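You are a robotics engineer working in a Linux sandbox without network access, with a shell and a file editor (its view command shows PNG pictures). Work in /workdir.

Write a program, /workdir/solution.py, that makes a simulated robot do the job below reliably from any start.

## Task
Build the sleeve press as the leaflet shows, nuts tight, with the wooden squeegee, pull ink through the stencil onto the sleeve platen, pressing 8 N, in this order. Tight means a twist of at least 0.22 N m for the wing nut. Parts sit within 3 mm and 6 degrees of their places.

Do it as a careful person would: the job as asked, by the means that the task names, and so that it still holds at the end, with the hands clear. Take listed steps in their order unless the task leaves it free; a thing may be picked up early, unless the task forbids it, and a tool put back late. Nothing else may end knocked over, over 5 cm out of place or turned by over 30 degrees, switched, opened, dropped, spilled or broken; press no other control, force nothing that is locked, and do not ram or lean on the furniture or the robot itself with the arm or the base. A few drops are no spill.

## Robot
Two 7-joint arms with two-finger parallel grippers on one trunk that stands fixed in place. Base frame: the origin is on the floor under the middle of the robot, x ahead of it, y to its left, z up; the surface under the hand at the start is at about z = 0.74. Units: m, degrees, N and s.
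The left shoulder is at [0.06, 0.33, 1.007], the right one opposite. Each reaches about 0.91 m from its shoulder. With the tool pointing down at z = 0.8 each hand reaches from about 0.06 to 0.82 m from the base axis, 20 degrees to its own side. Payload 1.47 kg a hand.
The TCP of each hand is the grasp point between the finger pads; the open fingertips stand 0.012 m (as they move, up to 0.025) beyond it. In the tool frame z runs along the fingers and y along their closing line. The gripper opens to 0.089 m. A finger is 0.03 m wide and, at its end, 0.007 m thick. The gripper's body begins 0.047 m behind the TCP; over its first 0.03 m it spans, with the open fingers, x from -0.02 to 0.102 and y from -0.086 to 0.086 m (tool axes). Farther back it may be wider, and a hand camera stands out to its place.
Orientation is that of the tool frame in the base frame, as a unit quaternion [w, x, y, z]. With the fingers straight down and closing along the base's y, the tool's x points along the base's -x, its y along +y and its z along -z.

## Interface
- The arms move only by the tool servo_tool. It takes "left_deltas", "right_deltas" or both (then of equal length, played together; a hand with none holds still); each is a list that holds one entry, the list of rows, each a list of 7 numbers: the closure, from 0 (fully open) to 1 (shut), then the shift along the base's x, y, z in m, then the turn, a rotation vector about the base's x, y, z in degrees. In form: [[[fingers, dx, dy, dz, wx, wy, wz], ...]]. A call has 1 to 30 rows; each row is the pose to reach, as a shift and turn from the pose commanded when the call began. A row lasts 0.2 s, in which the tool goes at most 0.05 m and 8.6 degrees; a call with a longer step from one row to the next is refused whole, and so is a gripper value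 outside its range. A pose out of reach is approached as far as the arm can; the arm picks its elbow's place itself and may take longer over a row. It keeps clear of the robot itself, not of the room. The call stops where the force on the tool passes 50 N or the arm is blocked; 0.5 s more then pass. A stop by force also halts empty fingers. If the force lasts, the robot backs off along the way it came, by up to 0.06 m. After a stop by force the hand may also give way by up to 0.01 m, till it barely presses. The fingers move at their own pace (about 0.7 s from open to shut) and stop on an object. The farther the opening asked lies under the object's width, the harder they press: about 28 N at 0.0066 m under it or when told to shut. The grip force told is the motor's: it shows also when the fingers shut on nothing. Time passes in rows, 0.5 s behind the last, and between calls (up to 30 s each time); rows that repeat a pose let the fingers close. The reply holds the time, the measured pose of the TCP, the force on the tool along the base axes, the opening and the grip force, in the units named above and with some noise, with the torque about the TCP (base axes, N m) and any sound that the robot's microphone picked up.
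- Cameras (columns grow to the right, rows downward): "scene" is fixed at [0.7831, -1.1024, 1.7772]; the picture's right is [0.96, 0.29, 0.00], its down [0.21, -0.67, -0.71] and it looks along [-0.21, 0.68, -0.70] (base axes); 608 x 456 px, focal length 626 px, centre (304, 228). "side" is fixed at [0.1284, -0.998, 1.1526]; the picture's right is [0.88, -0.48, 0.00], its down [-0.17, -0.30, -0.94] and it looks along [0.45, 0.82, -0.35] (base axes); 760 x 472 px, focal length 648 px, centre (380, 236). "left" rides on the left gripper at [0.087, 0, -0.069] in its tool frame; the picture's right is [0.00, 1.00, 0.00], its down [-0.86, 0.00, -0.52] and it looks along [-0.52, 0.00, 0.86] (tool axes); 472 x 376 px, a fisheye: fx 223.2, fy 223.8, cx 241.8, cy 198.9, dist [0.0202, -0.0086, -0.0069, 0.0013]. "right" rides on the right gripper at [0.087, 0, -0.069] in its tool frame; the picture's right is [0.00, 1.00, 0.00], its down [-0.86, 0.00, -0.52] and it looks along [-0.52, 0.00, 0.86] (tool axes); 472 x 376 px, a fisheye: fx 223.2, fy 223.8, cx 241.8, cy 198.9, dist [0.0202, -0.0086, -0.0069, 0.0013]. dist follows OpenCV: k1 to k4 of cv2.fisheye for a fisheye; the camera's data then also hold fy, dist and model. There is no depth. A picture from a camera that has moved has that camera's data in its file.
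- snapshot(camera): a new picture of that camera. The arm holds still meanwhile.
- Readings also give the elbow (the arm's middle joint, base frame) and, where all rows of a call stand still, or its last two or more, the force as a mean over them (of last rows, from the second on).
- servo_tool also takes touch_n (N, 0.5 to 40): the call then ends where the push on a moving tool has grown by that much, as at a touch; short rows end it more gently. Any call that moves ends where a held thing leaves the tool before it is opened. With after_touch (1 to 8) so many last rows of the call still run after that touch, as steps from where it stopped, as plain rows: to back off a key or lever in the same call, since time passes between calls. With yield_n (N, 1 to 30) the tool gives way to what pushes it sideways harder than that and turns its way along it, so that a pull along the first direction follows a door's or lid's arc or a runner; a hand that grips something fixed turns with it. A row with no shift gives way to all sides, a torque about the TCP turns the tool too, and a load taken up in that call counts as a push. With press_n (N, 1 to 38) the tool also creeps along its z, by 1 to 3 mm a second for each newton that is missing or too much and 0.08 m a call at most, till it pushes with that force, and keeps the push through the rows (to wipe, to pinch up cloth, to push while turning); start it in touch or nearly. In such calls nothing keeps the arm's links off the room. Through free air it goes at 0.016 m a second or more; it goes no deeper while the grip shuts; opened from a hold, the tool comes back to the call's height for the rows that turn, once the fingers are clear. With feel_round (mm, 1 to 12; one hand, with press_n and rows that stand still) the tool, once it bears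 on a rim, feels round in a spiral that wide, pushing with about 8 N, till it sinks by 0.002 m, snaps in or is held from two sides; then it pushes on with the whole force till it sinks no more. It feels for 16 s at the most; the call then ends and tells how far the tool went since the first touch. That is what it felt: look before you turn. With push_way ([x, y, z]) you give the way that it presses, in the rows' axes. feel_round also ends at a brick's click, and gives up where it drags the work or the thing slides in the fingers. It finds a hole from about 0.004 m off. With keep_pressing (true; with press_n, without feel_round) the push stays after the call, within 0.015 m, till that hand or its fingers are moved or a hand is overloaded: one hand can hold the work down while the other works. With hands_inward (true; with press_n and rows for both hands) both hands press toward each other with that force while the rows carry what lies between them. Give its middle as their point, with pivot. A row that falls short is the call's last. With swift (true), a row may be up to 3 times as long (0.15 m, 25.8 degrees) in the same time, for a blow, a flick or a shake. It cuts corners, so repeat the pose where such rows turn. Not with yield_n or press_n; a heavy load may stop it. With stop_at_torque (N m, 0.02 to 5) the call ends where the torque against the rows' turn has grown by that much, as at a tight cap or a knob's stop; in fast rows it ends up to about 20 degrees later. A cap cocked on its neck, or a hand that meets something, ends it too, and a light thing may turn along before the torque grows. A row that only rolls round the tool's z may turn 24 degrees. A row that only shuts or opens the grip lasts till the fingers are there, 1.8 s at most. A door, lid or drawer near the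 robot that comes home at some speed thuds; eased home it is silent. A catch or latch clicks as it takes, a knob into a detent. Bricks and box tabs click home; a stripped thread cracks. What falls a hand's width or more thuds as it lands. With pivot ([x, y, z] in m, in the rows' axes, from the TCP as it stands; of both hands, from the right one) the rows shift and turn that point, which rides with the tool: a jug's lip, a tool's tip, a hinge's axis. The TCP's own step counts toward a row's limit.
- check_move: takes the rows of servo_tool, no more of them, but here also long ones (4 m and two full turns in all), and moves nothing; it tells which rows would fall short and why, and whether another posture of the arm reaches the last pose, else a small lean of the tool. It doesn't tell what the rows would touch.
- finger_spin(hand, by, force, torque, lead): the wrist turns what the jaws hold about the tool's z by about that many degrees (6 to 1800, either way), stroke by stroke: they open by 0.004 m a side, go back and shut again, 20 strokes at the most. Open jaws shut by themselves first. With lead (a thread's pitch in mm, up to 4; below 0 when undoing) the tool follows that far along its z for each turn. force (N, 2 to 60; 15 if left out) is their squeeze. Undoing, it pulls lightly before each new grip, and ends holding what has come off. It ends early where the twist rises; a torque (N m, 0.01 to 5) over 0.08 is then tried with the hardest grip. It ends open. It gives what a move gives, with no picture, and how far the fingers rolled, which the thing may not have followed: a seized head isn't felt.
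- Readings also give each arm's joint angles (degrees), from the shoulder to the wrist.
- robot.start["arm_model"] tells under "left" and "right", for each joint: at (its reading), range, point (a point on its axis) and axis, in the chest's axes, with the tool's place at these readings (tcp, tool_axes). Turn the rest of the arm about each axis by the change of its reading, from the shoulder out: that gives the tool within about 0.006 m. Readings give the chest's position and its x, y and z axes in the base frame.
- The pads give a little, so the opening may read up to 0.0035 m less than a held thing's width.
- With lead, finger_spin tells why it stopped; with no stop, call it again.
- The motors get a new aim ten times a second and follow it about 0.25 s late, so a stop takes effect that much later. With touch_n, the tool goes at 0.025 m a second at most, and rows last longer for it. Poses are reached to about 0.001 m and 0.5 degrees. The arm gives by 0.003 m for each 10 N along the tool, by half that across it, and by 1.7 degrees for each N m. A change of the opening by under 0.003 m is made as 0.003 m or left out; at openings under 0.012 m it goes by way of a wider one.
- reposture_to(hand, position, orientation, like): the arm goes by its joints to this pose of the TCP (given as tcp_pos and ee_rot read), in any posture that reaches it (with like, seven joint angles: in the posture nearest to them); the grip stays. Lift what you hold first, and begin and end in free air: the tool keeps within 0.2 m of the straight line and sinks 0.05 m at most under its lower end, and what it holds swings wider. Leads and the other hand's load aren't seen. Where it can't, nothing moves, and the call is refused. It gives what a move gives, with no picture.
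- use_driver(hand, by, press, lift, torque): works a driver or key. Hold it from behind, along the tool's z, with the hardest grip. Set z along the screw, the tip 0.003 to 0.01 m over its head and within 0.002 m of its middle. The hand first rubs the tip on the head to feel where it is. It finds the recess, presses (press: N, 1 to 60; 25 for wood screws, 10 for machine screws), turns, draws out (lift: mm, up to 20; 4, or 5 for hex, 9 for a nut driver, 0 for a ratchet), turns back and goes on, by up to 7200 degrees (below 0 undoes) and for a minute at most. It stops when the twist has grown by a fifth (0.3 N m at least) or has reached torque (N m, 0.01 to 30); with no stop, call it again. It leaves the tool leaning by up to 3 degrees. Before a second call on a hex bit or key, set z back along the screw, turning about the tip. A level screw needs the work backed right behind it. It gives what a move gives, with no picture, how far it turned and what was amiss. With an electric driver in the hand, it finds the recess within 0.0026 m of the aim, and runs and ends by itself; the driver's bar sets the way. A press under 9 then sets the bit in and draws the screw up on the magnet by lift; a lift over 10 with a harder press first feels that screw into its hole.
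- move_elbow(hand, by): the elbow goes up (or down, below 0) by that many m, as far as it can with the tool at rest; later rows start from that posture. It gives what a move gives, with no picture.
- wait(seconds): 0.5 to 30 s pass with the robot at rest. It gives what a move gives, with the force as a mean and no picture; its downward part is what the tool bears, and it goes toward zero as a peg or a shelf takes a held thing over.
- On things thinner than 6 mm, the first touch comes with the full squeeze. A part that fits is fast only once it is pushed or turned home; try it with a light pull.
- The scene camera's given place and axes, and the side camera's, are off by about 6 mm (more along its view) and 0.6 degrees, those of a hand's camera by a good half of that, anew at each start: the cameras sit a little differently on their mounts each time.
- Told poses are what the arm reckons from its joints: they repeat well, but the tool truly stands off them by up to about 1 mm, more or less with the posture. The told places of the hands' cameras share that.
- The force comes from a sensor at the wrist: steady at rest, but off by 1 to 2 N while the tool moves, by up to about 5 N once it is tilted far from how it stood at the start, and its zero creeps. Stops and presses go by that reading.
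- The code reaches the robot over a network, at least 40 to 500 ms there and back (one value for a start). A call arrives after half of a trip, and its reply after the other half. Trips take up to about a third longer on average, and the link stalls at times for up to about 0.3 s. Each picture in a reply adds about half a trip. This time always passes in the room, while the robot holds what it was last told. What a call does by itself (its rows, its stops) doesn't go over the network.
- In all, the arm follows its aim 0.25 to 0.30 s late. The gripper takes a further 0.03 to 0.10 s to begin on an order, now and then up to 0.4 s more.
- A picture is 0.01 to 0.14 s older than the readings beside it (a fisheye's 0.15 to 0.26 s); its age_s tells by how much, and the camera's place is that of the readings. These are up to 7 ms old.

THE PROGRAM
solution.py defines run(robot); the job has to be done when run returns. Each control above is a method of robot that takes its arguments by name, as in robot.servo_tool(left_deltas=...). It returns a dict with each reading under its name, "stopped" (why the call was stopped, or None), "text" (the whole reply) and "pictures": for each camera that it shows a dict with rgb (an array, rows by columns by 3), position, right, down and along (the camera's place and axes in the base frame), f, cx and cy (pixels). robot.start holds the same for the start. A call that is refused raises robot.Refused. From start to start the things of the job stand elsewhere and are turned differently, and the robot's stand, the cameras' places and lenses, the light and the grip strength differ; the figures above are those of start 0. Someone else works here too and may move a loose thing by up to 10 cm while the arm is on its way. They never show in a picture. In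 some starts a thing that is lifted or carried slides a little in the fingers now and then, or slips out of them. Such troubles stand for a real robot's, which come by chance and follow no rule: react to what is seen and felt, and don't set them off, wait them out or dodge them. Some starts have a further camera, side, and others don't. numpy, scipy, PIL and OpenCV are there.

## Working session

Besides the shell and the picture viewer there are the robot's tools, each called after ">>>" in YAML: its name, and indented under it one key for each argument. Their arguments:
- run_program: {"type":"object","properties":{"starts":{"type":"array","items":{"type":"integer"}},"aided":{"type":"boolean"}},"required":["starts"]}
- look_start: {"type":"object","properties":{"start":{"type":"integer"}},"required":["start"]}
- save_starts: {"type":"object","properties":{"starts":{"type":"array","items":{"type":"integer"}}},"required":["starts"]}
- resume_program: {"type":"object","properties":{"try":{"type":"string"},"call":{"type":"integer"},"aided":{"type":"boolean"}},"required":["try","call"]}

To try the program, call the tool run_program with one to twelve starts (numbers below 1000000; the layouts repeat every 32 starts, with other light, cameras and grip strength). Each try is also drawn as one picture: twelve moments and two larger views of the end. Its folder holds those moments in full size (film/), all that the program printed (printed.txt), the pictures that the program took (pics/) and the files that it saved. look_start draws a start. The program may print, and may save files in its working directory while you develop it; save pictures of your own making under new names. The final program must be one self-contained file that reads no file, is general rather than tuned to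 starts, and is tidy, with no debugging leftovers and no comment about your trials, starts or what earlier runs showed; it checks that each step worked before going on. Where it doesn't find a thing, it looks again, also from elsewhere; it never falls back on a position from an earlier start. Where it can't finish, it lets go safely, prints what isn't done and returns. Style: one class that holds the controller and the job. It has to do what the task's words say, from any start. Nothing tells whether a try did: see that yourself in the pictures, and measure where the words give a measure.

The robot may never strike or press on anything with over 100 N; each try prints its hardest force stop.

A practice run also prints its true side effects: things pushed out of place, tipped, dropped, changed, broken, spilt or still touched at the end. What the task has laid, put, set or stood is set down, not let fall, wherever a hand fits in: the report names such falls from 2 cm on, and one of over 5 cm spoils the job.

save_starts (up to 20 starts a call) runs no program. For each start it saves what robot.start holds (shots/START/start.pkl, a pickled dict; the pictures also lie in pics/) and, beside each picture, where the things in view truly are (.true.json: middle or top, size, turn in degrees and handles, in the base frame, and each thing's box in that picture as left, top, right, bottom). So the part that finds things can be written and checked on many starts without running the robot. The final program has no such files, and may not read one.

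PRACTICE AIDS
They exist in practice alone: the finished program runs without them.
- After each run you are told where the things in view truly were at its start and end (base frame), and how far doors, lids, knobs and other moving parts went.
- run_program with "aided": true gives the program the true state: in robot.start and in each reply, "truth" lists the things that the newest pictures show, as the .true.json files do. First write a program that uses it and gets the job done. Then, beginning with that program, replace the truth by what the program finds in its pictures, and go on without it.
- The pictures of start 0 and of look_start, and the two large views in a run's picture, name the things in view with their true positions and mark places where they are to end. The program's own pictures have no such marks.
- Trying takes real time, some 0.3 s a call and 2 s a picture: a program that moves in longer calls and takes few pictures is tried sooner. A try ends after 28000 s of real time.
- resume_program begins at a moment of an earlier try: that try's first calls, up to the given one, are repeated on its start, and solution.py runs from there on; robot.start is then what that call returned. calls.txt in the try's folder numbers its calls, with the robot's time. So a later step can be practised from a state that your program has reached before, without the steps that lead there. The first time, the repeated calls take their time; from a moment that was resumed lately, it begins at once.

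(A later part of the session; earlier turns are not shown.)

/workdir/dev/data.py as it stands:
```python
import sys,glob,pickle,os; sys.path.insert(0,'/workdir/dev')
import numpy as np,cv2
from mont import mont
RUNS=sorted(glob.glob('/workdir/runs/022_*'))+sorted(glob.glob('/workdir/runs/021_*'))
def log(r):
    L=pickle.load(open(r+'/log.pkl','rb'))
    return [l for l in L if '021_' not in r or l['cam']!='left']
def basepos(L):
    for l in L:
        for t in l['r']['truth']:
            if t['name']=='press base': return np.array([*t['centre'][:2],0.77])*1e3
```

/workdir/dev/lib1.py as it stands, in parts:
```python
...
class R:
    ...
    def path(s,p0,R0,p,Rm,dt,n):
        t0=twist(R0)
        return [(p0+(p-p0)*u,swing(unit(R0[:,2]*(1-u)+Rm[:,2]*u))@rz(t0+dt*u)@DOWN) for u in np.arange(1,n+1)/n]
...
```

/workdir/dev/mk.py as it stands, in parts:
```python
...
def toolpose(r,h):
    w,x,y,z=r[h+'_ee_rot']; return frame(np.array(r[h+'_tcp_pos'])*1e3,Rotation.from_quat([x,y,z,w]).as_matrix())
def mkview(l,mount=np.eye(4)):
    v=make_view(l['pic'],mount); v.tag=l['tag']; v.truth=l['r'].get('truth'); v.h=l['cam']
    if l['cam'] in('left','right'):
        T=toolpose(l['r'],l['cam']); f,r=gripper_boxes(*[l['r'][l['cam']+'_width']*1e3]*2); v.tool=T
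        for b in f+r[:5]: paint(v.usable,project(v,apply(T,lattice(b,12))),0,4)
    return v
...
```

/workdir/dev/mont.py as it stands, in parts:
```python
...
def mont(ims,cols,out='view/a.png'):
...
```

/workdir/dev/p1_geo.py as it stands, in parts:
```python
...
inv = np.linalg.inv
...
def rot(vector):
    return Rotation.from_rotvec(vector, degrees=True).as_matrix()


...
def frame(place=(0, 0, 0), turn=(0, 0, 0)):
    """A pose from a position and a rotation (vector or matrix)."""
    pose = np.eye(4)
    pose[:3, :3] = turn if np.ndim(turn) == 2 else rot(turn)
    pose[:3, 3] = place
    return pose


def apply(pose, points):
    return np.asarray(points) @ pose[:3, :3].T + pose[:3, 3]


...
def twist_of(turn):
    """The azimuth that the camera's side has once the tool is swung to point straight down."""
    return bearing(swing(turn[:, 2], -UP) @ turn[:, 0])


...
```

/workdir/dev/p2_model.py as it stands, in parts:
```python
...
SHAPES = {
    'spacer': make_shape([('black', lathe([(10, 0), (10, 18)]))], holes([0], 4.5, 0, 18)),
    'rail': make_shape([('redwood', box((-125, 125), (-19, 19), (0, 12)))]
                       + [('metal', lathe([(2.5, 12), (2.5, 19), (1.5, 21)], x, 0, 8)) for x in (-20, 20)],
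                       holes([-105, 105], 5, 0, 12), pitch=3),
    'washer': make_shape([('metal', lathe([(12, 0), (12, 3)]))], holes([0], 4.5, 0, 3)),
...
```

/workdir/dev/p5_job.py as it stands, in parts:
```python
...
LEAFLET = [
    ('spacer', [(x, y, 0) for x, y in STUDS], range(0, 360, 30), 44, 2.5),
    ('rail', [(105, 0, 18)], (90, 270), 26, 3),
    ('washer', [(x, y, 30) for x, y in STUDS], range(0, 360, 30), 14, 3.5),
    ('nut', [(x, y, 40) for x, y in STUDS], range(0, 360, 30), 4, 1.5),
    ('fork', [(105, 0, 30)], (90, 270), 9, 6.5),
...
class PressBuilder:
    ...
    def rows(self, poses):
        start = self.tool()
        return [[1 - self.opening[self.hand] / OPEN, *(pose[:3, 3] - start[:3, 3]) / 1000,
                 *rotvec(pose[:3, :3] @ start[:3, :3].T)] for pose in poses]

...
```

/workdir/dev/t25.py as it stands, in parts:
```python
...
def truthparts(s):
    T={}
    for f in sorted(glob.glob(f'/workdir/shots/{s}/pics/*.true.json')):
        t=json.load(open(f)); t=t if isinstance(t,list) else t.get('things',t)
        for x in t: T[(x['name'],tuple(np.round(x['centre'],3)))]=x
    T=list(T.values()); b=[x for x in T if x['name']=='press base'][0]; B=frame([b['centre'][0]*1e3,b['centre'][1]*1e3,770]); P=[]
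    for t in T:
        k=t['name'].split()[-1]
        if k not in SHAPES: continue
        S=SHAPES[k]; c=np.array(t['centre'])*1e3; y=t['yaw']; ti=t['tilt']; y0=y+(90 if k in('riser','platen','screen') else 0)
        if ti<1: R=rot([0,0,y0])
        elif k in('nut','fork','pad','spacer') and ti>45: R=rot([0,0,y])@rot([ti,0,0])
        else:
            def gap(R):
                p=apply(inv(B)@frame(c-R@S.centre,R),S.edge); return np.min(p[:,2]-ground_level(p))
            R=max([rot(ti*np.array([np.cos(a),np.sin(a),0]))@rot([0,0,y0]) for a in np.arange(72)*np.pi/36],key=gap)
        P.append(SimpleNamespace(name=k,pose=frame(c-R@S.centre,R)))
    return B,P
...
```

```bash
cd /workdir; cut -c1-210 runs/024_start0/trace.txt | head -130
```

```text
   0.0 #0  get_bearings
  28.4 #15   = spin -6.4 23 -> False F [ 0.1  0.2 -0.2] M0.00 w88.8 <0.0 -0.5 129.9|0>
  31.3 #18   = spin 89.8 23 -> False F [0.1 0.  0.1] M-0.01 w88.8 <0.2 -0.6 130.0|0>
  35.0 #21   = spin 96.3 23 -> False F [-0.1  0.2  0.2] M0.00 w88.8 <0.0 -0.5 130.5|0>
  38.9 #24   = spin 100.6 23 -> False F [-0.1 -0.2 -0.3] M-0.01 w88.8 <0.2 0.1 130.0|0>
  51.4 #29    = descend <-20.0 -75.0 16.5|0> 15 2 -> 10.0 F [ 0.2 -0.2  0.3] M0.01 w0.0 <-20.1 -74.3 26.5|0>
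  53.5 #30   = touch_base -> 769.9 F [ 0.4  0.1 -0.3] M0.01 w0.0 <-20.0 -74.3 97.4|0>
  67.5 #39   = spin -1.7 23 -> False F [ 0.1 -0.2  0. ] M0.01 w88.8 <-10.6 9.8 130.0|0>
  70.4 #42   = spin -90.2 23 -> False F [ 0.  -0.2 -0.3] M0.01 w88.8 <-10.3 9.2 129.7|0>
  74.1 #45   = spin -95.0 23 -> False F [ 0.2  0.  -0.4] M0.01 w88.8 <-10.2 10.0 130.3|1>
  78.6 #48   = spin -96.5 23 -> False F [ 0.  -0.1  0. ] M0.01 w88.8 <-11.3 9.1 129.6|1>
  92.3 #53    = descend <-20.0 75.0 16.5|0> 15 2 -> 7.1 F [ 0.2 -0.4  0.3] M0.01 w0.0 <-19.1 75.2 23.6|0>
  94.8 #54   = touch_base -> 769.8 F [ 0.2 -0.1 -0.2] M0.00 w0.0 <-19.5 75.0 97.2|0>
  94.8 #54   take_stock [14]
  94.8 #54    locate screen ['<35.1 355.7 -9.0|0> 0.77+0.54']
  94.8 #54    locate rail ['<223.6 -307.2 -17.1|20> 0.90+0.69']
  94.8 #54    locate platen ['<1.6 -207.2 -16.6|0> 0.95+0.80']
  94.8 #54    locate squeegee ['<-43.7 229.6 -15.3|0> 0.88+0.61']
  94.8 #54    locate riser ['<1.3 -296.4 -16.5|0> 0.89+0.68']
  94.8 #54    locate pad ['<-134.3 226.5 -2.0|90> 0.90+0.85', '<-145.4 34.0 -2.4|90> 0.91+0.64']
  94.8 #54    locate fork ['<-137.5 387.4 -17.5|0> 0.90+0.71']
  94.8 #54    locate spacer ['<-132.1 -204.3 -17.3|0> 0.76+0.81', '<-140.0 -308.4 -17.3|0> 0.72+0.81']
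  94.8 #54    locate washer ['<61.4 -420.1 -8.5|0> 0.82+0.74', '<61.3 -364.0 -7.8|0> 0.82+0.68', '<9.0 -430.4 -18.0|0> 0.47+0.41']
  94.8 #54    locate nut ['<-139.6 -399.9 -8.7|88> 0.87+0.69', '<16.1 -438.2 -9.7|89> 0.89+0.58']
  94.8 #54  find spacer
  94.8 #54  = find -> spacer<-132.1 -204.3 -17.3|0> t0 F [ 0.2 -0.1 -0.2] M0.00 w0.0 cpu0.0
  94.8 #54  plan spacer<-132.1 -204.3 -17.3|0> t0 [24] 0
 109.9 #56  = plan -> plan(grasp(right w20 l0 g0) fit><105.0 -105.0 28.5|0> c0.3) F [-0.2 -0.1  0.2] M0.00 w88.8 cpu1.0
 109.9 #56  pick spacer<-132.1 -204.3 -17.3|0> t0 grasp(right w20 l0 g0)
 114.4 #60   refine pick moved [0.2 0.4 0. ] turn [-0.   0.   0.3] sup 0.95 vs rail spacer [0.8 0.7 0.5] t0
 122.0 #63   = descend <-131.8 -203.9 11.2|0> -> 0.6 F [-0.3 -0.3  0.3] M0.00 w28.9 <-132.2 -203.9 11.8|0>
 123.3 #64   = grip 10 -> None F [-0.2 -0.2  0.2] M0.00 w18.9 <-132.2 -203.9 11.8|0>
 129.3 #69   refine sight_base moved [ 0.4  1.1 -0. ] turn [-0.  -0.   0.1] sup 0.79 vs press base [ 0.2  0.6 -0.2] t0
 129.3 #69  = sight_base [2] spacer<-132.4 -204.8 -17.3|0> t0 -> None F [ 0.  -0.2  0.1] M-0.01 w18.9 <103.9 -70.6 101.1|0>
 129.3 #69  insert <105.0 -105.0 28.5|0> 44 2.5
 133.6 #72   = descend <105.0 -105.0 75.5|0> 2 -> 0.7 F [-0.2 -0.2  0.2] M0.00 w18.9 <105.5 -105.5 76.2|1>
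 136.2 #74   = descend <104.9 -104.7 66.5|0> 9 -> 7.0 F [-0.4 -0.3  0.6] M0.00 w18.9 <104.7 -104.7 73.5|0>
 138.3 #75   = descend <104.7 -104.7 66.5|0> 9 -> -0.6 F [-0.1 -0.2  0.1] M0.00 w18.9 <105.1 -105.3 65.9|0>
 139.6 #76   = descend <105.1 -105.3 26.0|0> 8 -> 33.6 F [ 0.  -0.3  0.3] M0.00 w18.9 <104.9 -105.4 59.6|0>
 143.6 #78   = descend <104.9 -105.4 26.0|0> 8 -> 3.7 F [ 0.1 -0.1  0.4] M0.01 w18.9 <104.7 -105.4 29.7|0>
 145.1 #79   = descend <104.7 -105.4 26.0|0> 8 -> 3.7 F [ 0.1 -0.1  0.4] M0.01 w18.9 <104.7 -105.4 29.7|0>
 146.3 #80  = grip 29 -> None F [-0.1 -0.2  0.1] M0.01 w28.9 <104.6 -105.5 29.7|0>
 148.2 #81  find spacer
 148.2 #81  = find -> spacer<-140.7 -309.3 -17.3|0> t0 F [ 0.  -0.1  0.2] M0.00 w28.9 cpu0.0
 148.2 #81  plan spacer<-140.7 -309.3 -17.3|0> t0 [12] 0
 148.2 #82  = plan -> plan(grasp(right w20 l0 g0) fit><105.0 105.0 28.5|0> c0.0) F [ 0.  -0.1  0.2] M0.00 w28.9 cpu0.6
 148.2 #82  pick spacer<-140.7 -309.3 -17.3|0> t0 grasp(right w20 l0 g0)
 153.7 #86   refine pick moved [0.2 0.5 0. ] turn [ 0. -0. -0.] sup 0.91 vs rail spacer [0.8 0.7 0.5] t0
 161.1 #89   = descend <-140.5 -308.8 11.2|0> -> 0.1 F [ 0.  -0.2  0.2] M0.01 w28.9 <-140.4 -309.0 11.3|0>
 162.4 #90   = grip 10 -> None F [-0.1 -0.3  0.3] M0.01 w18.9 <-140.3 -309.1 11.4|0>
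 169.6 #95   refine sight_base moved [ 0.2 -0.2  0. ] turn [-0. -0.  0.] sup 0.79 vs press base [ 0.4  0.4 -0.2] t0
 169.6 #95  = sight_base [2] spacer<-140.7 -308.6 -17.3|0> t0 -> None F [-0.2 -0.1  0.1] M0.00 w18.9 <104.4 139.3 100.4|0>
 169.6 #95  insert <105.0 105.0 28.5|0> 44 2.5
 173.9 #98   = descend <105.0 105.0 75.5|0> 2 -> -0.3 F [ 0.  -0.1 -0.1] M0.00 w18.9 <105.3 105.0 75.2|0>
 177.3 #100   = descend <104.3 104.7 66.5|0> 9 -> -0.1 F [-0.1 -0.2  0.1] M0.01 w18.9 <104.5 104.9 66.4|0>
 181.7 #102   = descend <104.5 104.9 26.0|0> 8 -> 3.4 F [-0.1 -0.3  0.7] M0.01 w18.9 <104.3 104.6 29.4|0>
 183.1 #103   = descend <104.3 104.6 26.0|0> 8 -> 3.4 F [ 0.  -0.2  0.7] M0.00 w18.9 <104.4 104.7 29.4|0>
 184.4 #104  = grip 29 -> None F [-0.2 -0.2  0.2] M0.00 w28.9 <104.4 104.7 29.3|0>
 186.8 #105  find rail
 186.8 #105   inspect rail<222.7 -308.3 -17.1|20> t20
 194.5 #111    locate rail ['<223.4 -308.9 -21.1|4> 0.87+0.72']
 194.5 #111   = inspect rail<223.4 -308.9 -21.1|4> t4 -> None F [ 0.  -0.2  0.1] M0.00 w88.8 cpu0.8
 194.5 #111  = find -> rail<223.4 -308.9 -21.1|4> t4 F [ 0.  -0.2  0.1] M0.00 w88.8 cpu0.8
 194.5 #111  plan rail<223.4 -308.9 -21.1|4> t4 [2] 0
 194.5 #112  = plan -> plan(grasp(right w38 l7 g0) fit><105.0 -82.6 46.4|7> c3.3) F [ 0.  -0.2  0.1] M0.00 w88.8 cpu0.2
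 194.5 #112  pick rail<223.4 -308.9 -21.1|4> t4 grasp(right w38 l7 g0)
 199.6 #116   refine pick moved [-0.3  0.   0. ] turn [ 0.  -0.   0.1] sup 0.70 vs register rail [0.3 0.7 0.3] t4
 207.6 #119   = descend <148.4 -278.0 12.2|4> -> -0.2 F [-0.2 -0.1 -0.1] M0.01 w47.3 <148.4 -277.6 12.0|4>
 208.9 #120   = grip 28 -> None F [ 0.4 -0.6  0.4] M0.01 w38.1 <148.5 -277.6 12.2|5>
 217.6 #125   refine sight_base moved [ 0.5  0.1 -0. ] turn [ 0. -0.  0.] sup 0.75 vs press base [ 0.9  0.5 -0.2] t0
 217.6 #125  = sight_base [2] rail<222.5 -309.0 -21.0|4> t4 -> None F [-0.1  0.3  0.5] M-0.01 w38.1 <69.4 -82.9 100.5|7>
 217.6 #125  insert <105.0 -82.6 46.4|7> 26 3
 223.0 #128   = descend <105.0 -82.6 75.4|7> 2 -> -0.0 F [ 0.3 -0.5  1.6] M-0.09 w38.3 <104.1 -81.4 75.4|7>
 225.3 #130   = descend <105.3 -84.2 66.4|7> 9 -> 8.4 F [ 0.3 -0.3  0.2] M-0.10 w38.3 <105.2 -83.6 74.8|7>
 228.5 #133   = descend <106.9 -82.4 66.4|7> 9 -> 8.6 F [-0.3  0.2  0.5] M-0.01 w38.3 <106.8 -81.9 75.0|6>
 231.9 #136   = descend <102.5 -82.7 66.4|7> 9 -> 7.1 F [ 0.4 -0.9  0.1] M-0.05 w38.3 <103.1 -83.1 73.5|8>
 233.4 #137   = descend <103.1 -83.1 66.4|8> 9 -> 7.1 F [ 0.  -1.3  0.2] M-0.07 w38.3 <103.3 -83.0 73.5|7>
 236.8 #140   = descend <105.7 -80.5 66.4|7> 9 -> 8.8 F [-0.1  0.2  0.4] M-0.01 w38.3 <106.1 -80.7 75.2|7>
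 240.6 #143   = descend <103.5 -83.8 66.4|7> 9 -> 5.9 F [ 0.9 -0.2  0.5] M-0.12 w38.3 <104.1 -83.3 72.3|7>
 242.8 #144   = descend <104.1 -83.3 66.4|7> 9 -> 2.0 F [ 0.5 -0.6  0.5] M-0.09 w38.1 <104.0 -83.6 68.4|8>
 243.9 #145   = descend <104.0 -83.6 66.4|8> 9 -> 1.8 F [ 0.2 -0.6  2.4] M-0.03 w38.1 <104.4 -83.4 68.2|8>
 245.2 #146   = descend <104.4 -83.4 43.9|8> 8 -> 19.9 F [ 0.6 -0.2  1.1] M-0.24 w38.1 <104.1 -83.5 63.8|8>
 246.3 #147   = descend <104.1 -83.5 43.9|8> 8 -> 19.9 F [ 0.5 -0.2  0.1] M-0.28 w38.1 <104.2 -83.5 63.8|8>
 246.3 #147  !! insert it does not go down
 246.3 #147  recover
 264.4 #151   = descend <147.9 -277.7 9.2|5> 9 -> 6.0 F [ 0.1 -0.2  0.3] M0.00 w38.1 <148.4 -277.4 15.2|5>
 265.7 #152   = grip 47 -> None F [-0.1 -0.1  0. ] M0.00 w47.3 <148.4 -277.5 15.2|5>
 267.6 #153  find rail
 267.6 #153   inspect rail<223.2 -308.8 -17.4|4> t4
 273.2 #159    locate rail ['<224.5 -310.5 -21.2|4> 0.88+0.72']
 273.2 #159   = inspect rail<224.5 -310.5 -21.2|4> t4 -> None F [-0.2 -0.2  0. ] M0.00 w88.8 cpu0.8
 273.2 #159  = find -> rail<224.5 -310.5 -21.2|4> t4 F [-0.2 -0.2  0. ] M0.00 w88.8 cpu0.8
 273.2 #159  plan rail<224.5 -310.5 -21.2|4> t4 [2] 1
 273.2 #160  = plan -> plan(grasp(right w38 l7 g0) fit><105.0 -82.6 46.4|7> c3.3) F [-0.2 -0.2  0. ] M0.00 w88.8 cpu0.2
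 273.2 #160  pick rail<224.5 -310.5 -21.2|4> t4 grasp(right w38 l7 g0)
 277.9 #164   refine pick moved [-0.5  0.2 -0. ] turn [-0.  0.  0.] sup 0.78 vs register rail [0.7 0.2 0.1] t4
 285.1 #167   = descend <150.3 -277.0 11.9|4> -> 0.3 F [-0.4 -0.3  0. ] M0.01 w47.3 <149.8 -276.9 12.3|4>
 286.4 #168   = grip 28 -> None F [-0.3  0.   0.1] M0.03 w38.1 <150.0 -277.2 12.4|4>
 295.2 #173   refine sight_base moved [-0.3  0.3 -0. ] turn [ 0. -0.  0.] sup 0.75 vs press base [ 0.6  0.8 -0.2] t0
 295.2 #173  = sight_base [2] rail<224.0 -310.8 -21.2|4> t4 -> None F [-0.2  0.2  0. ] M-0.03 w38.1 <69.9 -83.2 101.1|7>
 295.2 #173  insert <105.0 -82.6 46.4|7> 26 3
 299.7 #176   = descend <105.0 -82.6 75.4|7> 2 -> 0.4 F [2.3 0.7 1.9] M-0.34 w38.3 <105.4 -82.0 75.8|7>
 302.1 #178   = descend <104.9 -83.2 66.4|7> 9 -> 8.7 F [1.  0.1 0.5] M-0.18 w38.3 <104.6 -83.5 75.1|7>
 305.1 #181   = descend <105.4 -83.3 66.4|7> 9 -> 8.6 F [-3.1 -0.6  1.6] M-0.07 w38.3 <105.4 -82.7 75.0|7>
 309.3 #185   = descend <104.1 -82.9 66.4|7> 9 -> 7.2 F [ 0.  -0.8 -0.2] M-0.06 w38.3 <104.6 -83.2 73.6|7>
 312.1 #187   = descend <103.7 -83.0 66.4|7> 9 -> 5.1 F [ 0.1 -0.5  0. ] M-0.01 w38.3 <104.0 -83.4 71.5|7>
 315.1 #189   = descend <103.9 -83.4 66.4|7> 9 -> 3.3 F [ 1.3 -0.4  0.8] M-0.17 w38.3 <104.0 -83.4 69.7|8>
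 316.9 #190   = descend <104.0 -83.4 66.4|8> 9 -> 2.6 F [ 1.  -0.1  0.3] M-0.15 w38.3 <103.9 -83.6 69.0|7>
 318.6 #191   = descend <103.9 -83.6 66.4|7> 9 -> 1.8 F [ 0.3 -0.6  0.8] M-0.11 w38.3 <104.3 -83.6 68.2|7>
 320.9 #193   = descend <103.3 -83.5 43.9|7> 8 -> 20.3 F [ 0.9 -1.5  0.4] M-0.03 w38.3 <104.2 -84.2 64.2|8>
 323.0 #195   = descend <103.6 -83.7 43.9|7> 8 -> 20.3 F [ 0.7 -1.2  0.2] M-0.03 w38.3 <103.8 -83.9 64.2|8>
 323.9 #196  !! insert it does not go down
 323.9 #196  recover
 341.2 #200   = descend <150.1 -277.6 9.4|4> 9 -> 6.6 F [-0.2 -0.1 -0.9] M0.01 w38.3 <150.0 -277.9 16.0|4>
 342.6 #201   = grip 47 -> None F [-0.3  0.  -0.2] M0.01 w47.3 <150.1 -277.9 16.0|4>
 344.4 #202  find rail
 344.4 #202   inspect rail<224.1 -310.7 -16.7|3> t3
 350.6 #208    locate rail ['<224.5 -312.9 -21.1|5> 0.87+0.69']
 350.6 #208   = inspect rail<224.5 -312.9 -21.1|5> t5 -> None F [-0.4  0.  -0.3] M0.00 w88.8 cpu0.8
 350.6 #208  = find -> rail<224.5 -312.9 -21.1|5> t5 F [-0.4  0.  -0.3] M0.00 w88.8 cpu0.8
 350.6 #208  plan rail<224.5 -312.9 -21.1|5> t5 [2] 2
 350.6 #209  = plan -> plan(grasp(right w38 l7 g0) fit><105.0 -82.6 46.4|7> c3.9) F [-0.4  0.  -0.3] M0.00 w88.8 cpu0.2
 350.6 #209  pick rail<224.5 -312.9 -21.1|5> t5 grasp(right w38 l7 g0)
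 355.8 #213   refine pick moved [0.2 0.2 0. ] turn [ 0.  -0.   0.2] sup 0.71 vs register rail [1.4 0.7 0.3] t4
 363.4 #216   = descend <152.4 -276.2 11.8|5> -> 0.1 F [-0.2 -0.2 -0.1] M0.01 w47.3 <153.0 -276.2 12.0|5>
 364.7 #217   = grip 28 -> None F [ 0.  -0.3 -0.1] M0.03 w38.1 <153.1 -276.3 12.0|5>
 373.5 #222   refine sight_base moved [-0.2 -0.1  0. ] turn [0. 0. 0.] sup 0.74 vs press base [ 0.4  0.7 -0.2] t0
 373.5 #222  = sight_base [2] rail<224.8 -312.6 -21.0|5> t5 -> None F [ 0.4 -0.1 -0.6] M-0.06 w38.1 <70.1 -82.5 101.3|7>
 373.5 #222  insert <105.0 -82.6 46.4|7> 26 3
 378.2 #225   = descend <105.0 -82.6 75.4|7> 2 -> -0.9 F [2.2 0.5 2.2] M-0.33 w38.3 <105.0 -82.1 74.5|7>
```

View /workdir/runs/024_start0/film.png

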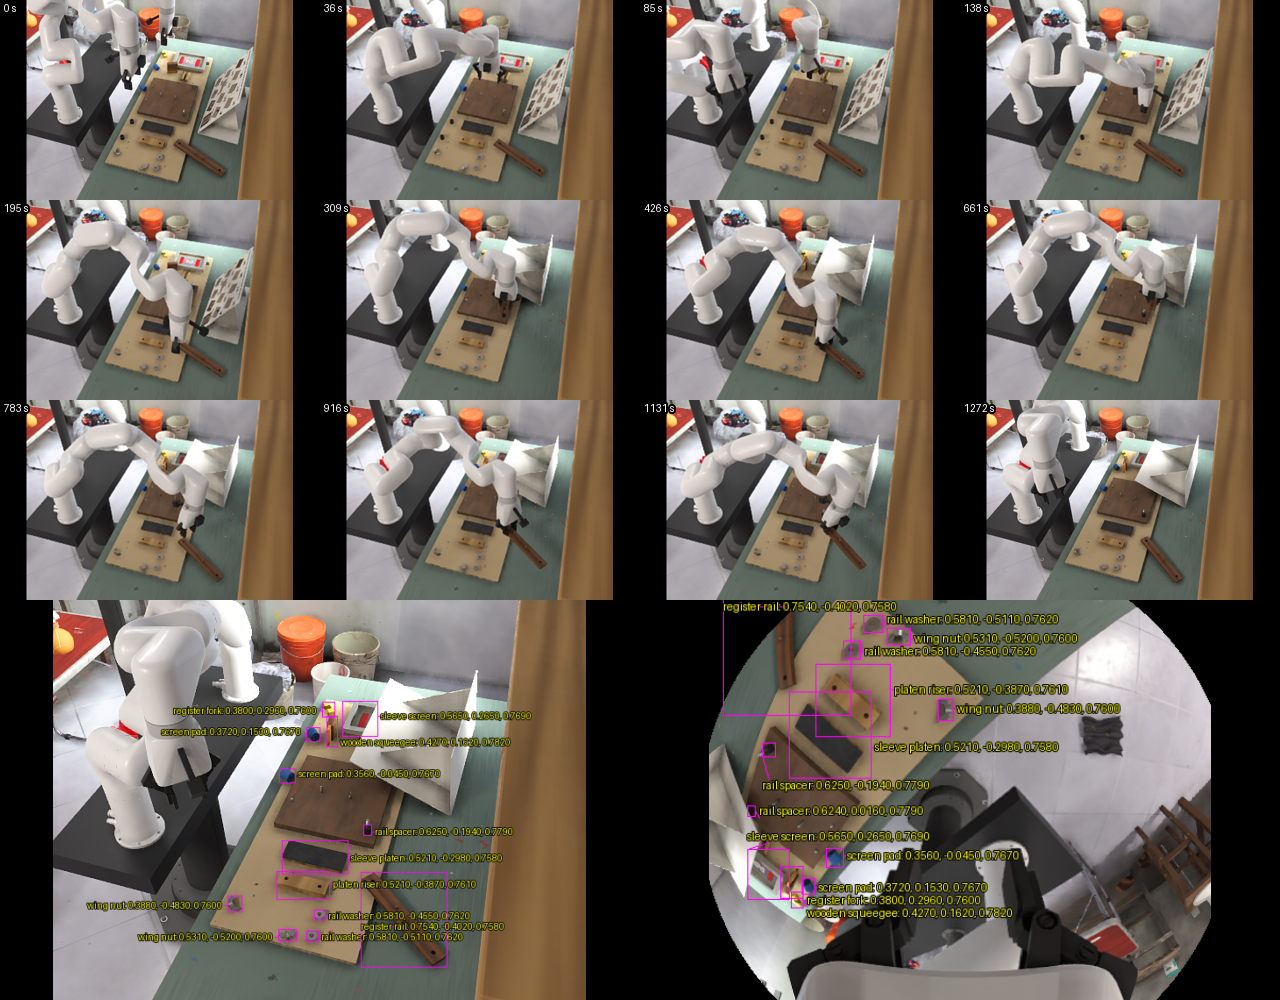

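```bash
cd /workdir/dev
cat > lg.py <<'E'
from mk import *
import json
def rundir(x): return sorted(glob.glob(f'/workdir/runs/{x}*'))[-1]
def load(x):
    r=rundir(x); L=[]
    with open(r+'/log.pkl','rb') as f:
        while True:
            try: L.append(pickle.load(f))
            except Exception: break
    return r,L
def picture(r,k):
    f=[f for f in sorted(glob.glob(r+'/pics/*.png'),key=lambda f:int(os.path.basename(f).split('_')[0])) if not os.path.basename(f).startswith('000')][k-1]
    p=json.load(open(f[:-3]+'json')); p['rgb']=cv2.imread(f)[...,::-1].copy(); return p
def after(L,n): return [l for l in L if l['m']=='after' and l['n']<=n][-1]
def viewat(r,L,n):
    l=[l for l in L if l['n']==n and l['m']=='snapshot'][0]; h=l['k']['camera']; a=[x for x in L if x['m']=='after' and x['k']=='get_bearings']
    return mkview(dict(pic=picture(r,l['pic']),tag=n,r=l['r'],cam=h),a[0]['mount'][h] if a else np.eye(4))
def snaps(L,a,b): return [l['n'] for l in L if l['m']=='snapshot' and a<=l['n']<=b]
def show(L,a,b):
    for l in L:
        if a<=l['n']<=b and l['m']=='servo_tool':
            h=[k for k in l['k'] if k.endswith('deltas')][0][:-7]; r=l['r']; T=toolpose(r,h); B=after(L,max(l['n'],60))['base']; rows=np.array(l['k'][h+'_deltas'][0])
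            print(l['n'],'%.1f'%r['time'],h[0],len(rows),'d',(rows[-1,1:4]*1e3).round(1),'at',apply(inv(B),T[:3,3]).round(1),'tw%.0f'%twist_of(T[:3,:3]),'F',r[h+'_contact_force'],'M',r[h+'_moment'],'w%.1f'%(r[h+'_width']*1e3),'q7 %.0f'%r[h+'_joint angles'][6],(r['stopped'] or '')[:45],[s for s in('thud','snap','click','crack') if s in r['text']])
E
python - <<'E'
from lg import *
r,L=load('024'); show(L,121,128)
l=[l for l in L if l['n']==122 and l['m']=='servo_tool'][0]; print(l['r']['text'][:300])
p=[l for l in L if l['n']==121 and l['m']=='servo_tool'][0]; T=toolpose(p['r'],'right'); a=after(L,122); B=a['base']
for row in l['k']['right_deltas'][0][::2]:
    P=inv(B)@frame(T[:3,3]+np.array(row[1:4])*1e3,rot(row[4:])@T[:3,:3]); e=apply(P@inv(a['load'][1]),[[-125,0,0],[125,0,0]]); print(P[:3,3].round(),e.round().tolist())
mont([viewat(r,L,n).image[...,::-1].astype('uint8') for n in snaps(L,107,125)],4)
E
```

```text
121 211.5 r 9 d [  0.    0.  244.4] at [ 148.1 -277.4  257.4] tw-21 F [-0.3, -0.1, -0.5] M [0.05, 0.02, 0.0] w38.1 q7 -0  []
122 215.8 r 18 d [  -8.1  194.7 -157. ] at [140.1 -82.4  99.8] tw90 F [-0.1, -0.1, -0.9] M [-0.05, -0.02, -0.01] w38.3 q7 -96  []
124 217.6 r 4 d [-70.1  -0.3   0.6] at [ 69.9 -82.8 100.5] tw90 F [-0.1, 0.3, 0.5] M [0.12, 0.01, -0.01] w38.1 q7 -94  []
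126 219.1 r 2 d [35.6  0.3 -0.1] at [105.7 -83.   99.8] tw90 F [0.0, -0.1, -0.8] M [-0.06, -0.02, 0.0] w38.1 q7 -95  []
127 220.7 r 1 d [ -0.7   0.4 -22.4] at [105.9 -83.   80.2] tw90 F [1.7, -1.1, 2.3] M [0.34, 0.0, -0.24] w38.3 q7 -97  []
128 223.0 r 5 d [-0.9  0.4 -4.8] at [104.1 -81.4  75.4] tw90 F [0.3, -0.5, 1.6] M [0.01, -0.01, -0.09] w38.3 q7 -97 stopped in row 5 (right hand): the force on t []
time: 215.8
left_tcp_pos: [0.3291, 0.4699, 1.0814]
left_ee_rot: [-0.001, 0.924, 0.383, 0.004]
left_contact_force: [0.5, -0.2, -0.4]
left_mean force: [0.44, -0.26, -0.38]
left_moment: [0.02, 0.08, 0.0]
left_width: 0.0888
left_grip_force: 0.1
left_joint angles: [-33.1, -34.5, 4.0, 129.1, 2.3, 84.9, 15
[ 148. -265.  266.] [[346.0, -318.0, 224.0], [105.0, -255.0, 240.0]]
[ 147. -241.  270.] [[351.0, -244.0, 224.0], [102.0, -241.0, 245.0]]
[ 146. -217.  267.] [[344.0, -170.0, 220.0], [102.0, -227.0, 243.0]]
[ 145. -192.  247.] [[326.0, -98.0, 200.0], [105.0, -213.0, 223.0]]
[ 144. -168.  210.] [[297.0, -32.0, 165.0], [110.0, -197.0, 185.0]]
[ 143. -143.  157.] [[259.0, 26.0, 117.0], [117.0, -179.0, 131.0]]
[ 142. -119.  130.] [[214.0, 74.0, 94.0], [126.0, -159.0, 103.0]]
[141. -95. 110.] [[165.0, 111.0, 79.0], [135.0, -137.0, 82.0]]
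[140. -83. 100.] [[140.0, 125.0, 72.0], [140.0, -125.0, 72.0]]Traceback (most recent call last):
  File "<stdin>", line 7, in <module>
  File "/workdir/dev/lg.py", line 17, in viewat
    return mkview(dict(pic=picture(r,l['pic']),tag=n,r=l['r'],cam=h),a[0]['mount'][h] if a else np.eye(4))
  File "/workdir/dev/mk.py", line 9, in mkview
    T=toolpose(l['r'],l['cam']); f,r=gripper_boxes(*[l['r'][l['cam']+'_width']*1e3]*2); v.tool=T
  File "/workdir/dev/mk.py", line 5, in toolpose
    w,x,y,z=r[h+'_ee_rot']; return frame(np.array(r[h+'_tcp_pos'])*1e3,Rotation.from_quat([x,y,z,w]).as_matrix())
            ~^^^^^^^^^^^^^
KeyError: 'right_ee_rot'
```

View /workdir/view/a.png

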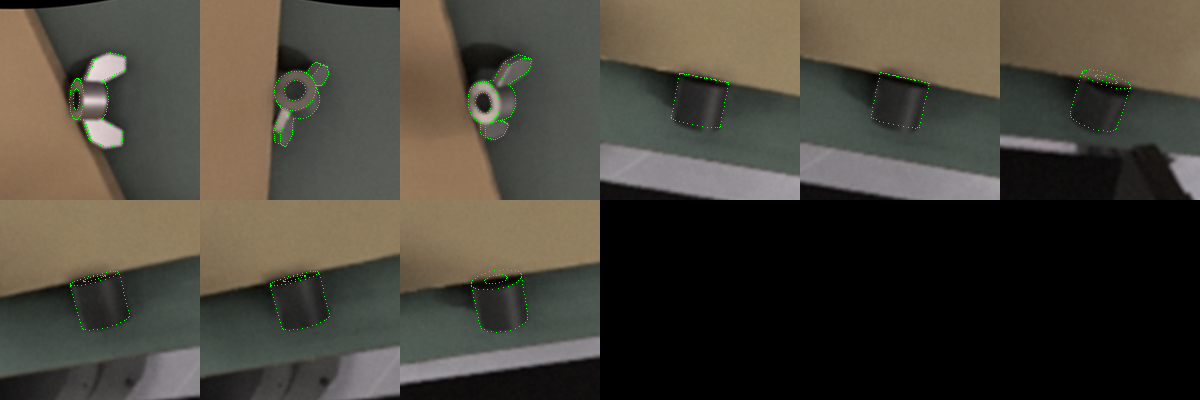

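```bash
cd /workdir/dev; python - <<'E'
s=open('lg.py').read()
s=s.replace("""            except Exception: break
    return r,L""","""            except Exception: break
    st={}
    for l in L:
        if 'r' in l and l['m']!='check_move': st={**st,**l['r']}; l['r']=st
    return r,L""")
open('lg.py','w').write(s)
from t25 import *
names=set()
for s in range(32):
    for f in sorted(glob.glob(f'/workdir/shots/{s}/pics/*.true.json')):
        t=json.load(open(f)); t=t if isinstance(t,list) else t.get('things',t)
        for x in t:
            names.add(x['name'])
            if 'leaf' in x['name'] and 'scene' in f:
                B,P=truthparts(s); print(s,(np.array(x['centre'])*1e3-B[:3,3]).round(),x['size'],x['yaw'],x.get('tilt'),end=' | ')
print(names)
from lg import *
r,L=load('024')
mont([viewat(r,L,n).image[...,::-1].astype('uint8') for n in snaps(L,107,125)],4)
E
```

```text
29 [303.  -9. 103.] [0.42, 0.193, 0.265] -93.0 0 | {'rail spacer', 'platen riser', 'wing nut', 'sleeve screen', 'press leaflet', 'rail washer', 'register fork', 'screen pad', 'press base', 'sleeve platen', 'press board', 'wooden squeegee', 'red t-shirt', 'register rail'}
```

View /workdir/view/a.png

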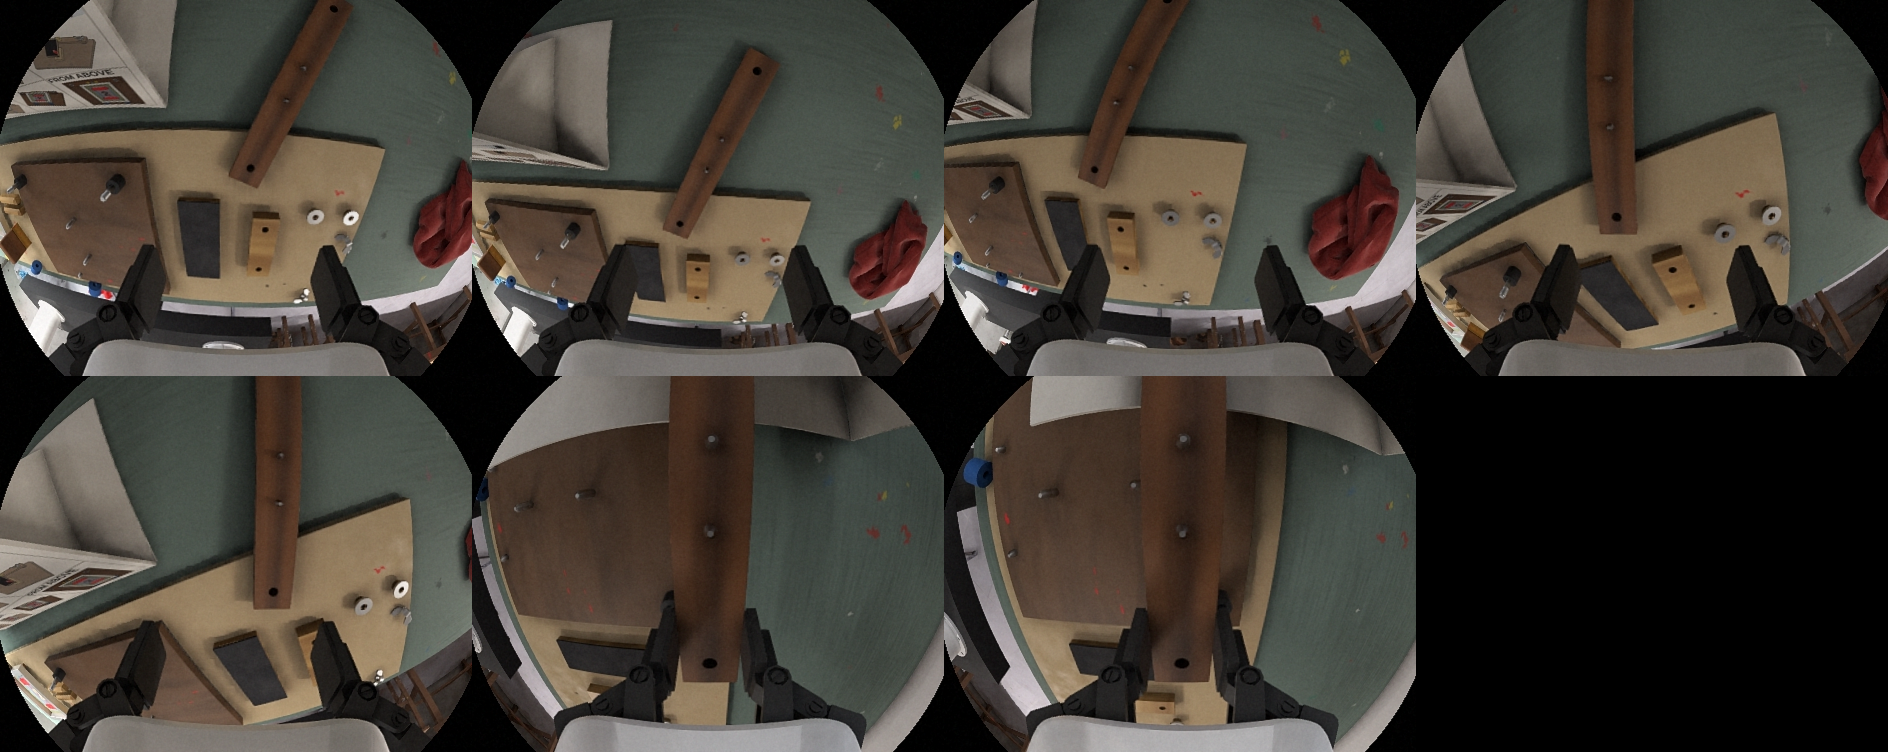

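```bash
cd /workdir/dev; python - <<'E'
from mk import *
import json
out=[];ims=[]
for r in RUNS[:12]:
    L=log(r); b=basepos(L); T=[t for l in L for t in l['r']['truth'] if 'leaf' in t['name']]
    if T: t=T[0]; print(r[-3:],(np.array(t['centre'])*1e3-b).round(),t['size'],t['yaw'],end=' | ')
    o={t['name']:((np.array(t['centre'])*1e3-b).round().tolist(),t['size']) for l in L for t in l['r']['truth'] if t['name'].split()[-1] not in list(SHAPES)+['base','board','leaflet']}
    print(o)
    if T and len(ims)<6:
        for l in L:
            if l['tag']=='over' and l['cam']=='scene':
                p=l['pic']; im=p['rgb'][...,::-1].copy(); R=np.array([p['right'],p['down'],p['along']])
                def pr(P): c=(P-np.array(p['position'])*1e3)@R.T; return (c[:,:2]/c[:,2:]*p['f']+[p['cx'],p['cy']]).astype(np.int32)
                F=frame(np.array(t['centre'])*1e3,[0,0,t['yaw']+90]); d,h=t['size'][1]*500,t['size'][2]*500
                for top,col in((d,(0,0,255)),(-d+120,(0,255,0))): cv2.polylines(im,[pr(apply(F,[[-d,-210,-h],[-d,210,-h],[top,210,h],[top,-210,h]]))],True,col,1)
                ims.append(im)
mont(ims,3)
E
```

```text
201 [321. -83. 103.] [0.42, 0.193, 0.265] -90.0 | Traceback (most recent call last):
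  File "<stdin>", line 7, in <module>
KeyError: 'size'
```

View /workdir/view/a.png

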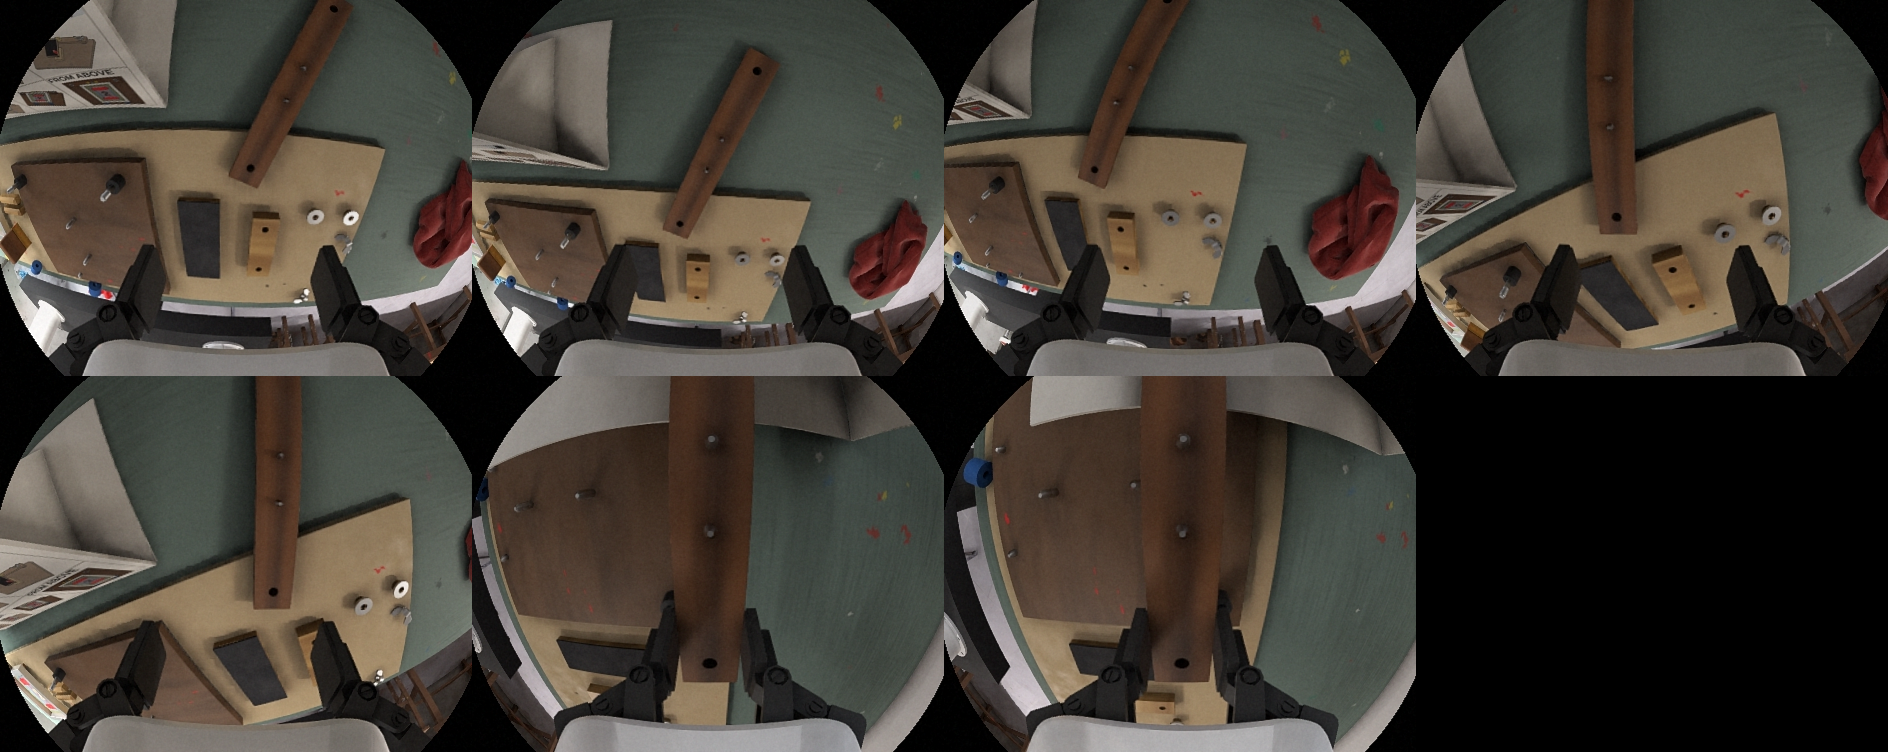

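```bash
cd /workdir/dev; python - <<'E'
from mk import *
import json
out=[];ims=[]
for r in RUNS[:16]:
    L=log(r); b=basepos(L); T=[t for l in L for t in l['r']['truth'] if 'leaf' in t['name']]
    if T: t=T[0]; print(r[-3:],(np.array(t['centre'])*1e3-b).round(),t['yaw'],end=' | ')
    o={t['name']:((np.array(t.get('centre',b/1e3))*1e3-b).round().tolist(),t.get('size')) for l in L for t in l['r']['truth'] if t['name'].split()[-1] not in list(SHAPES)+['base','board','leaflet']}
    print(o)
    if T and len(ims)<6:
        for l in L:
            if l['tag']=='over' and l['cam']=='scene':
                p=l['pic']; im=p['rgb'][...,::-1].copy(); R=np.array([p['right'],p['down'],p['along']])
                def pr(P): c=(P-np.array(p['position'])*1e3)@R.T; return (c[:,:2]/c[:,2:]*p['f']+[p['cx'],p['cy']]).astype(np.int32)
                F=frame(np.array(t['centre'])*1e3,[0,0,t['yaw']+90]); d,h=t['size'][1]*500,t['size'][2]*500
                for top,col in((d,(0,0,255)),(-d+120,(0,255,0))): cv2.polylines(im,[pr(apply(F,[[-d,-210,-h],[-d,210,-h],[top,210,h],[top,-210,h]]))],True,col,1)
                ims.append(im)
mont(ims,3)
E
```

```text
201 [321. -83. 103.] -90.0 | {'red t-shirt': ([39.0, -697.0, -4.0], None)}
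208 [300. -24. 103.] -86.0 | {'red t-shirt': ([39.0, -697.0, -4.0], None)}
{'red t-shirt': ([39.0, -697.0, -4.0], None)}
{'red t-shirt': ([39.0, -697.0, -4.0], None)}
{'red t-shirt': ([39.0, -697.0, -4.0], None)}
{'red t-shirt': ([39.0, -697.0, -4.0], None)}
238 [300.  96. 103.] -95.0 | {'red t-shirt': ([39.0, -697.0, -4.0], None)}
243 [334.  -1. 103.] -96.0 | {'red t-shirt': ([39.0, -697.0, -4.0], None)}
247 [290.  49. 103.] -87.0 | {'red t-shirt': ([39.0, -697.0, -4.0], None)}
251 [330.  24. 103.] -84.0 | {'red t-shirt': ([39.0, -697.0, -4.0], None)}
{'red t-shirt': ([39.0, -697.0, -4.0], None)}
285 [303. -10. 103.] -93.0 | {'red t-shirt': ([39.0, -697.0, -4.0], None)}
{'red t-shirt': ([39.0, -697.0, -4.0], None)}
113 [322. -58. 103.] -82.0 | {'red t-shirt': ([39.0, -697.0, -4.0], None)}
124 [326. -39. 103.] -86.0 | {'red t-shirt': ([39.0, -697.0, -4.0], None)}
130 [295. -96. 103.] -94.0 | {'red t-shirt': ([39.0, -697.0, -4.0], None)}
```

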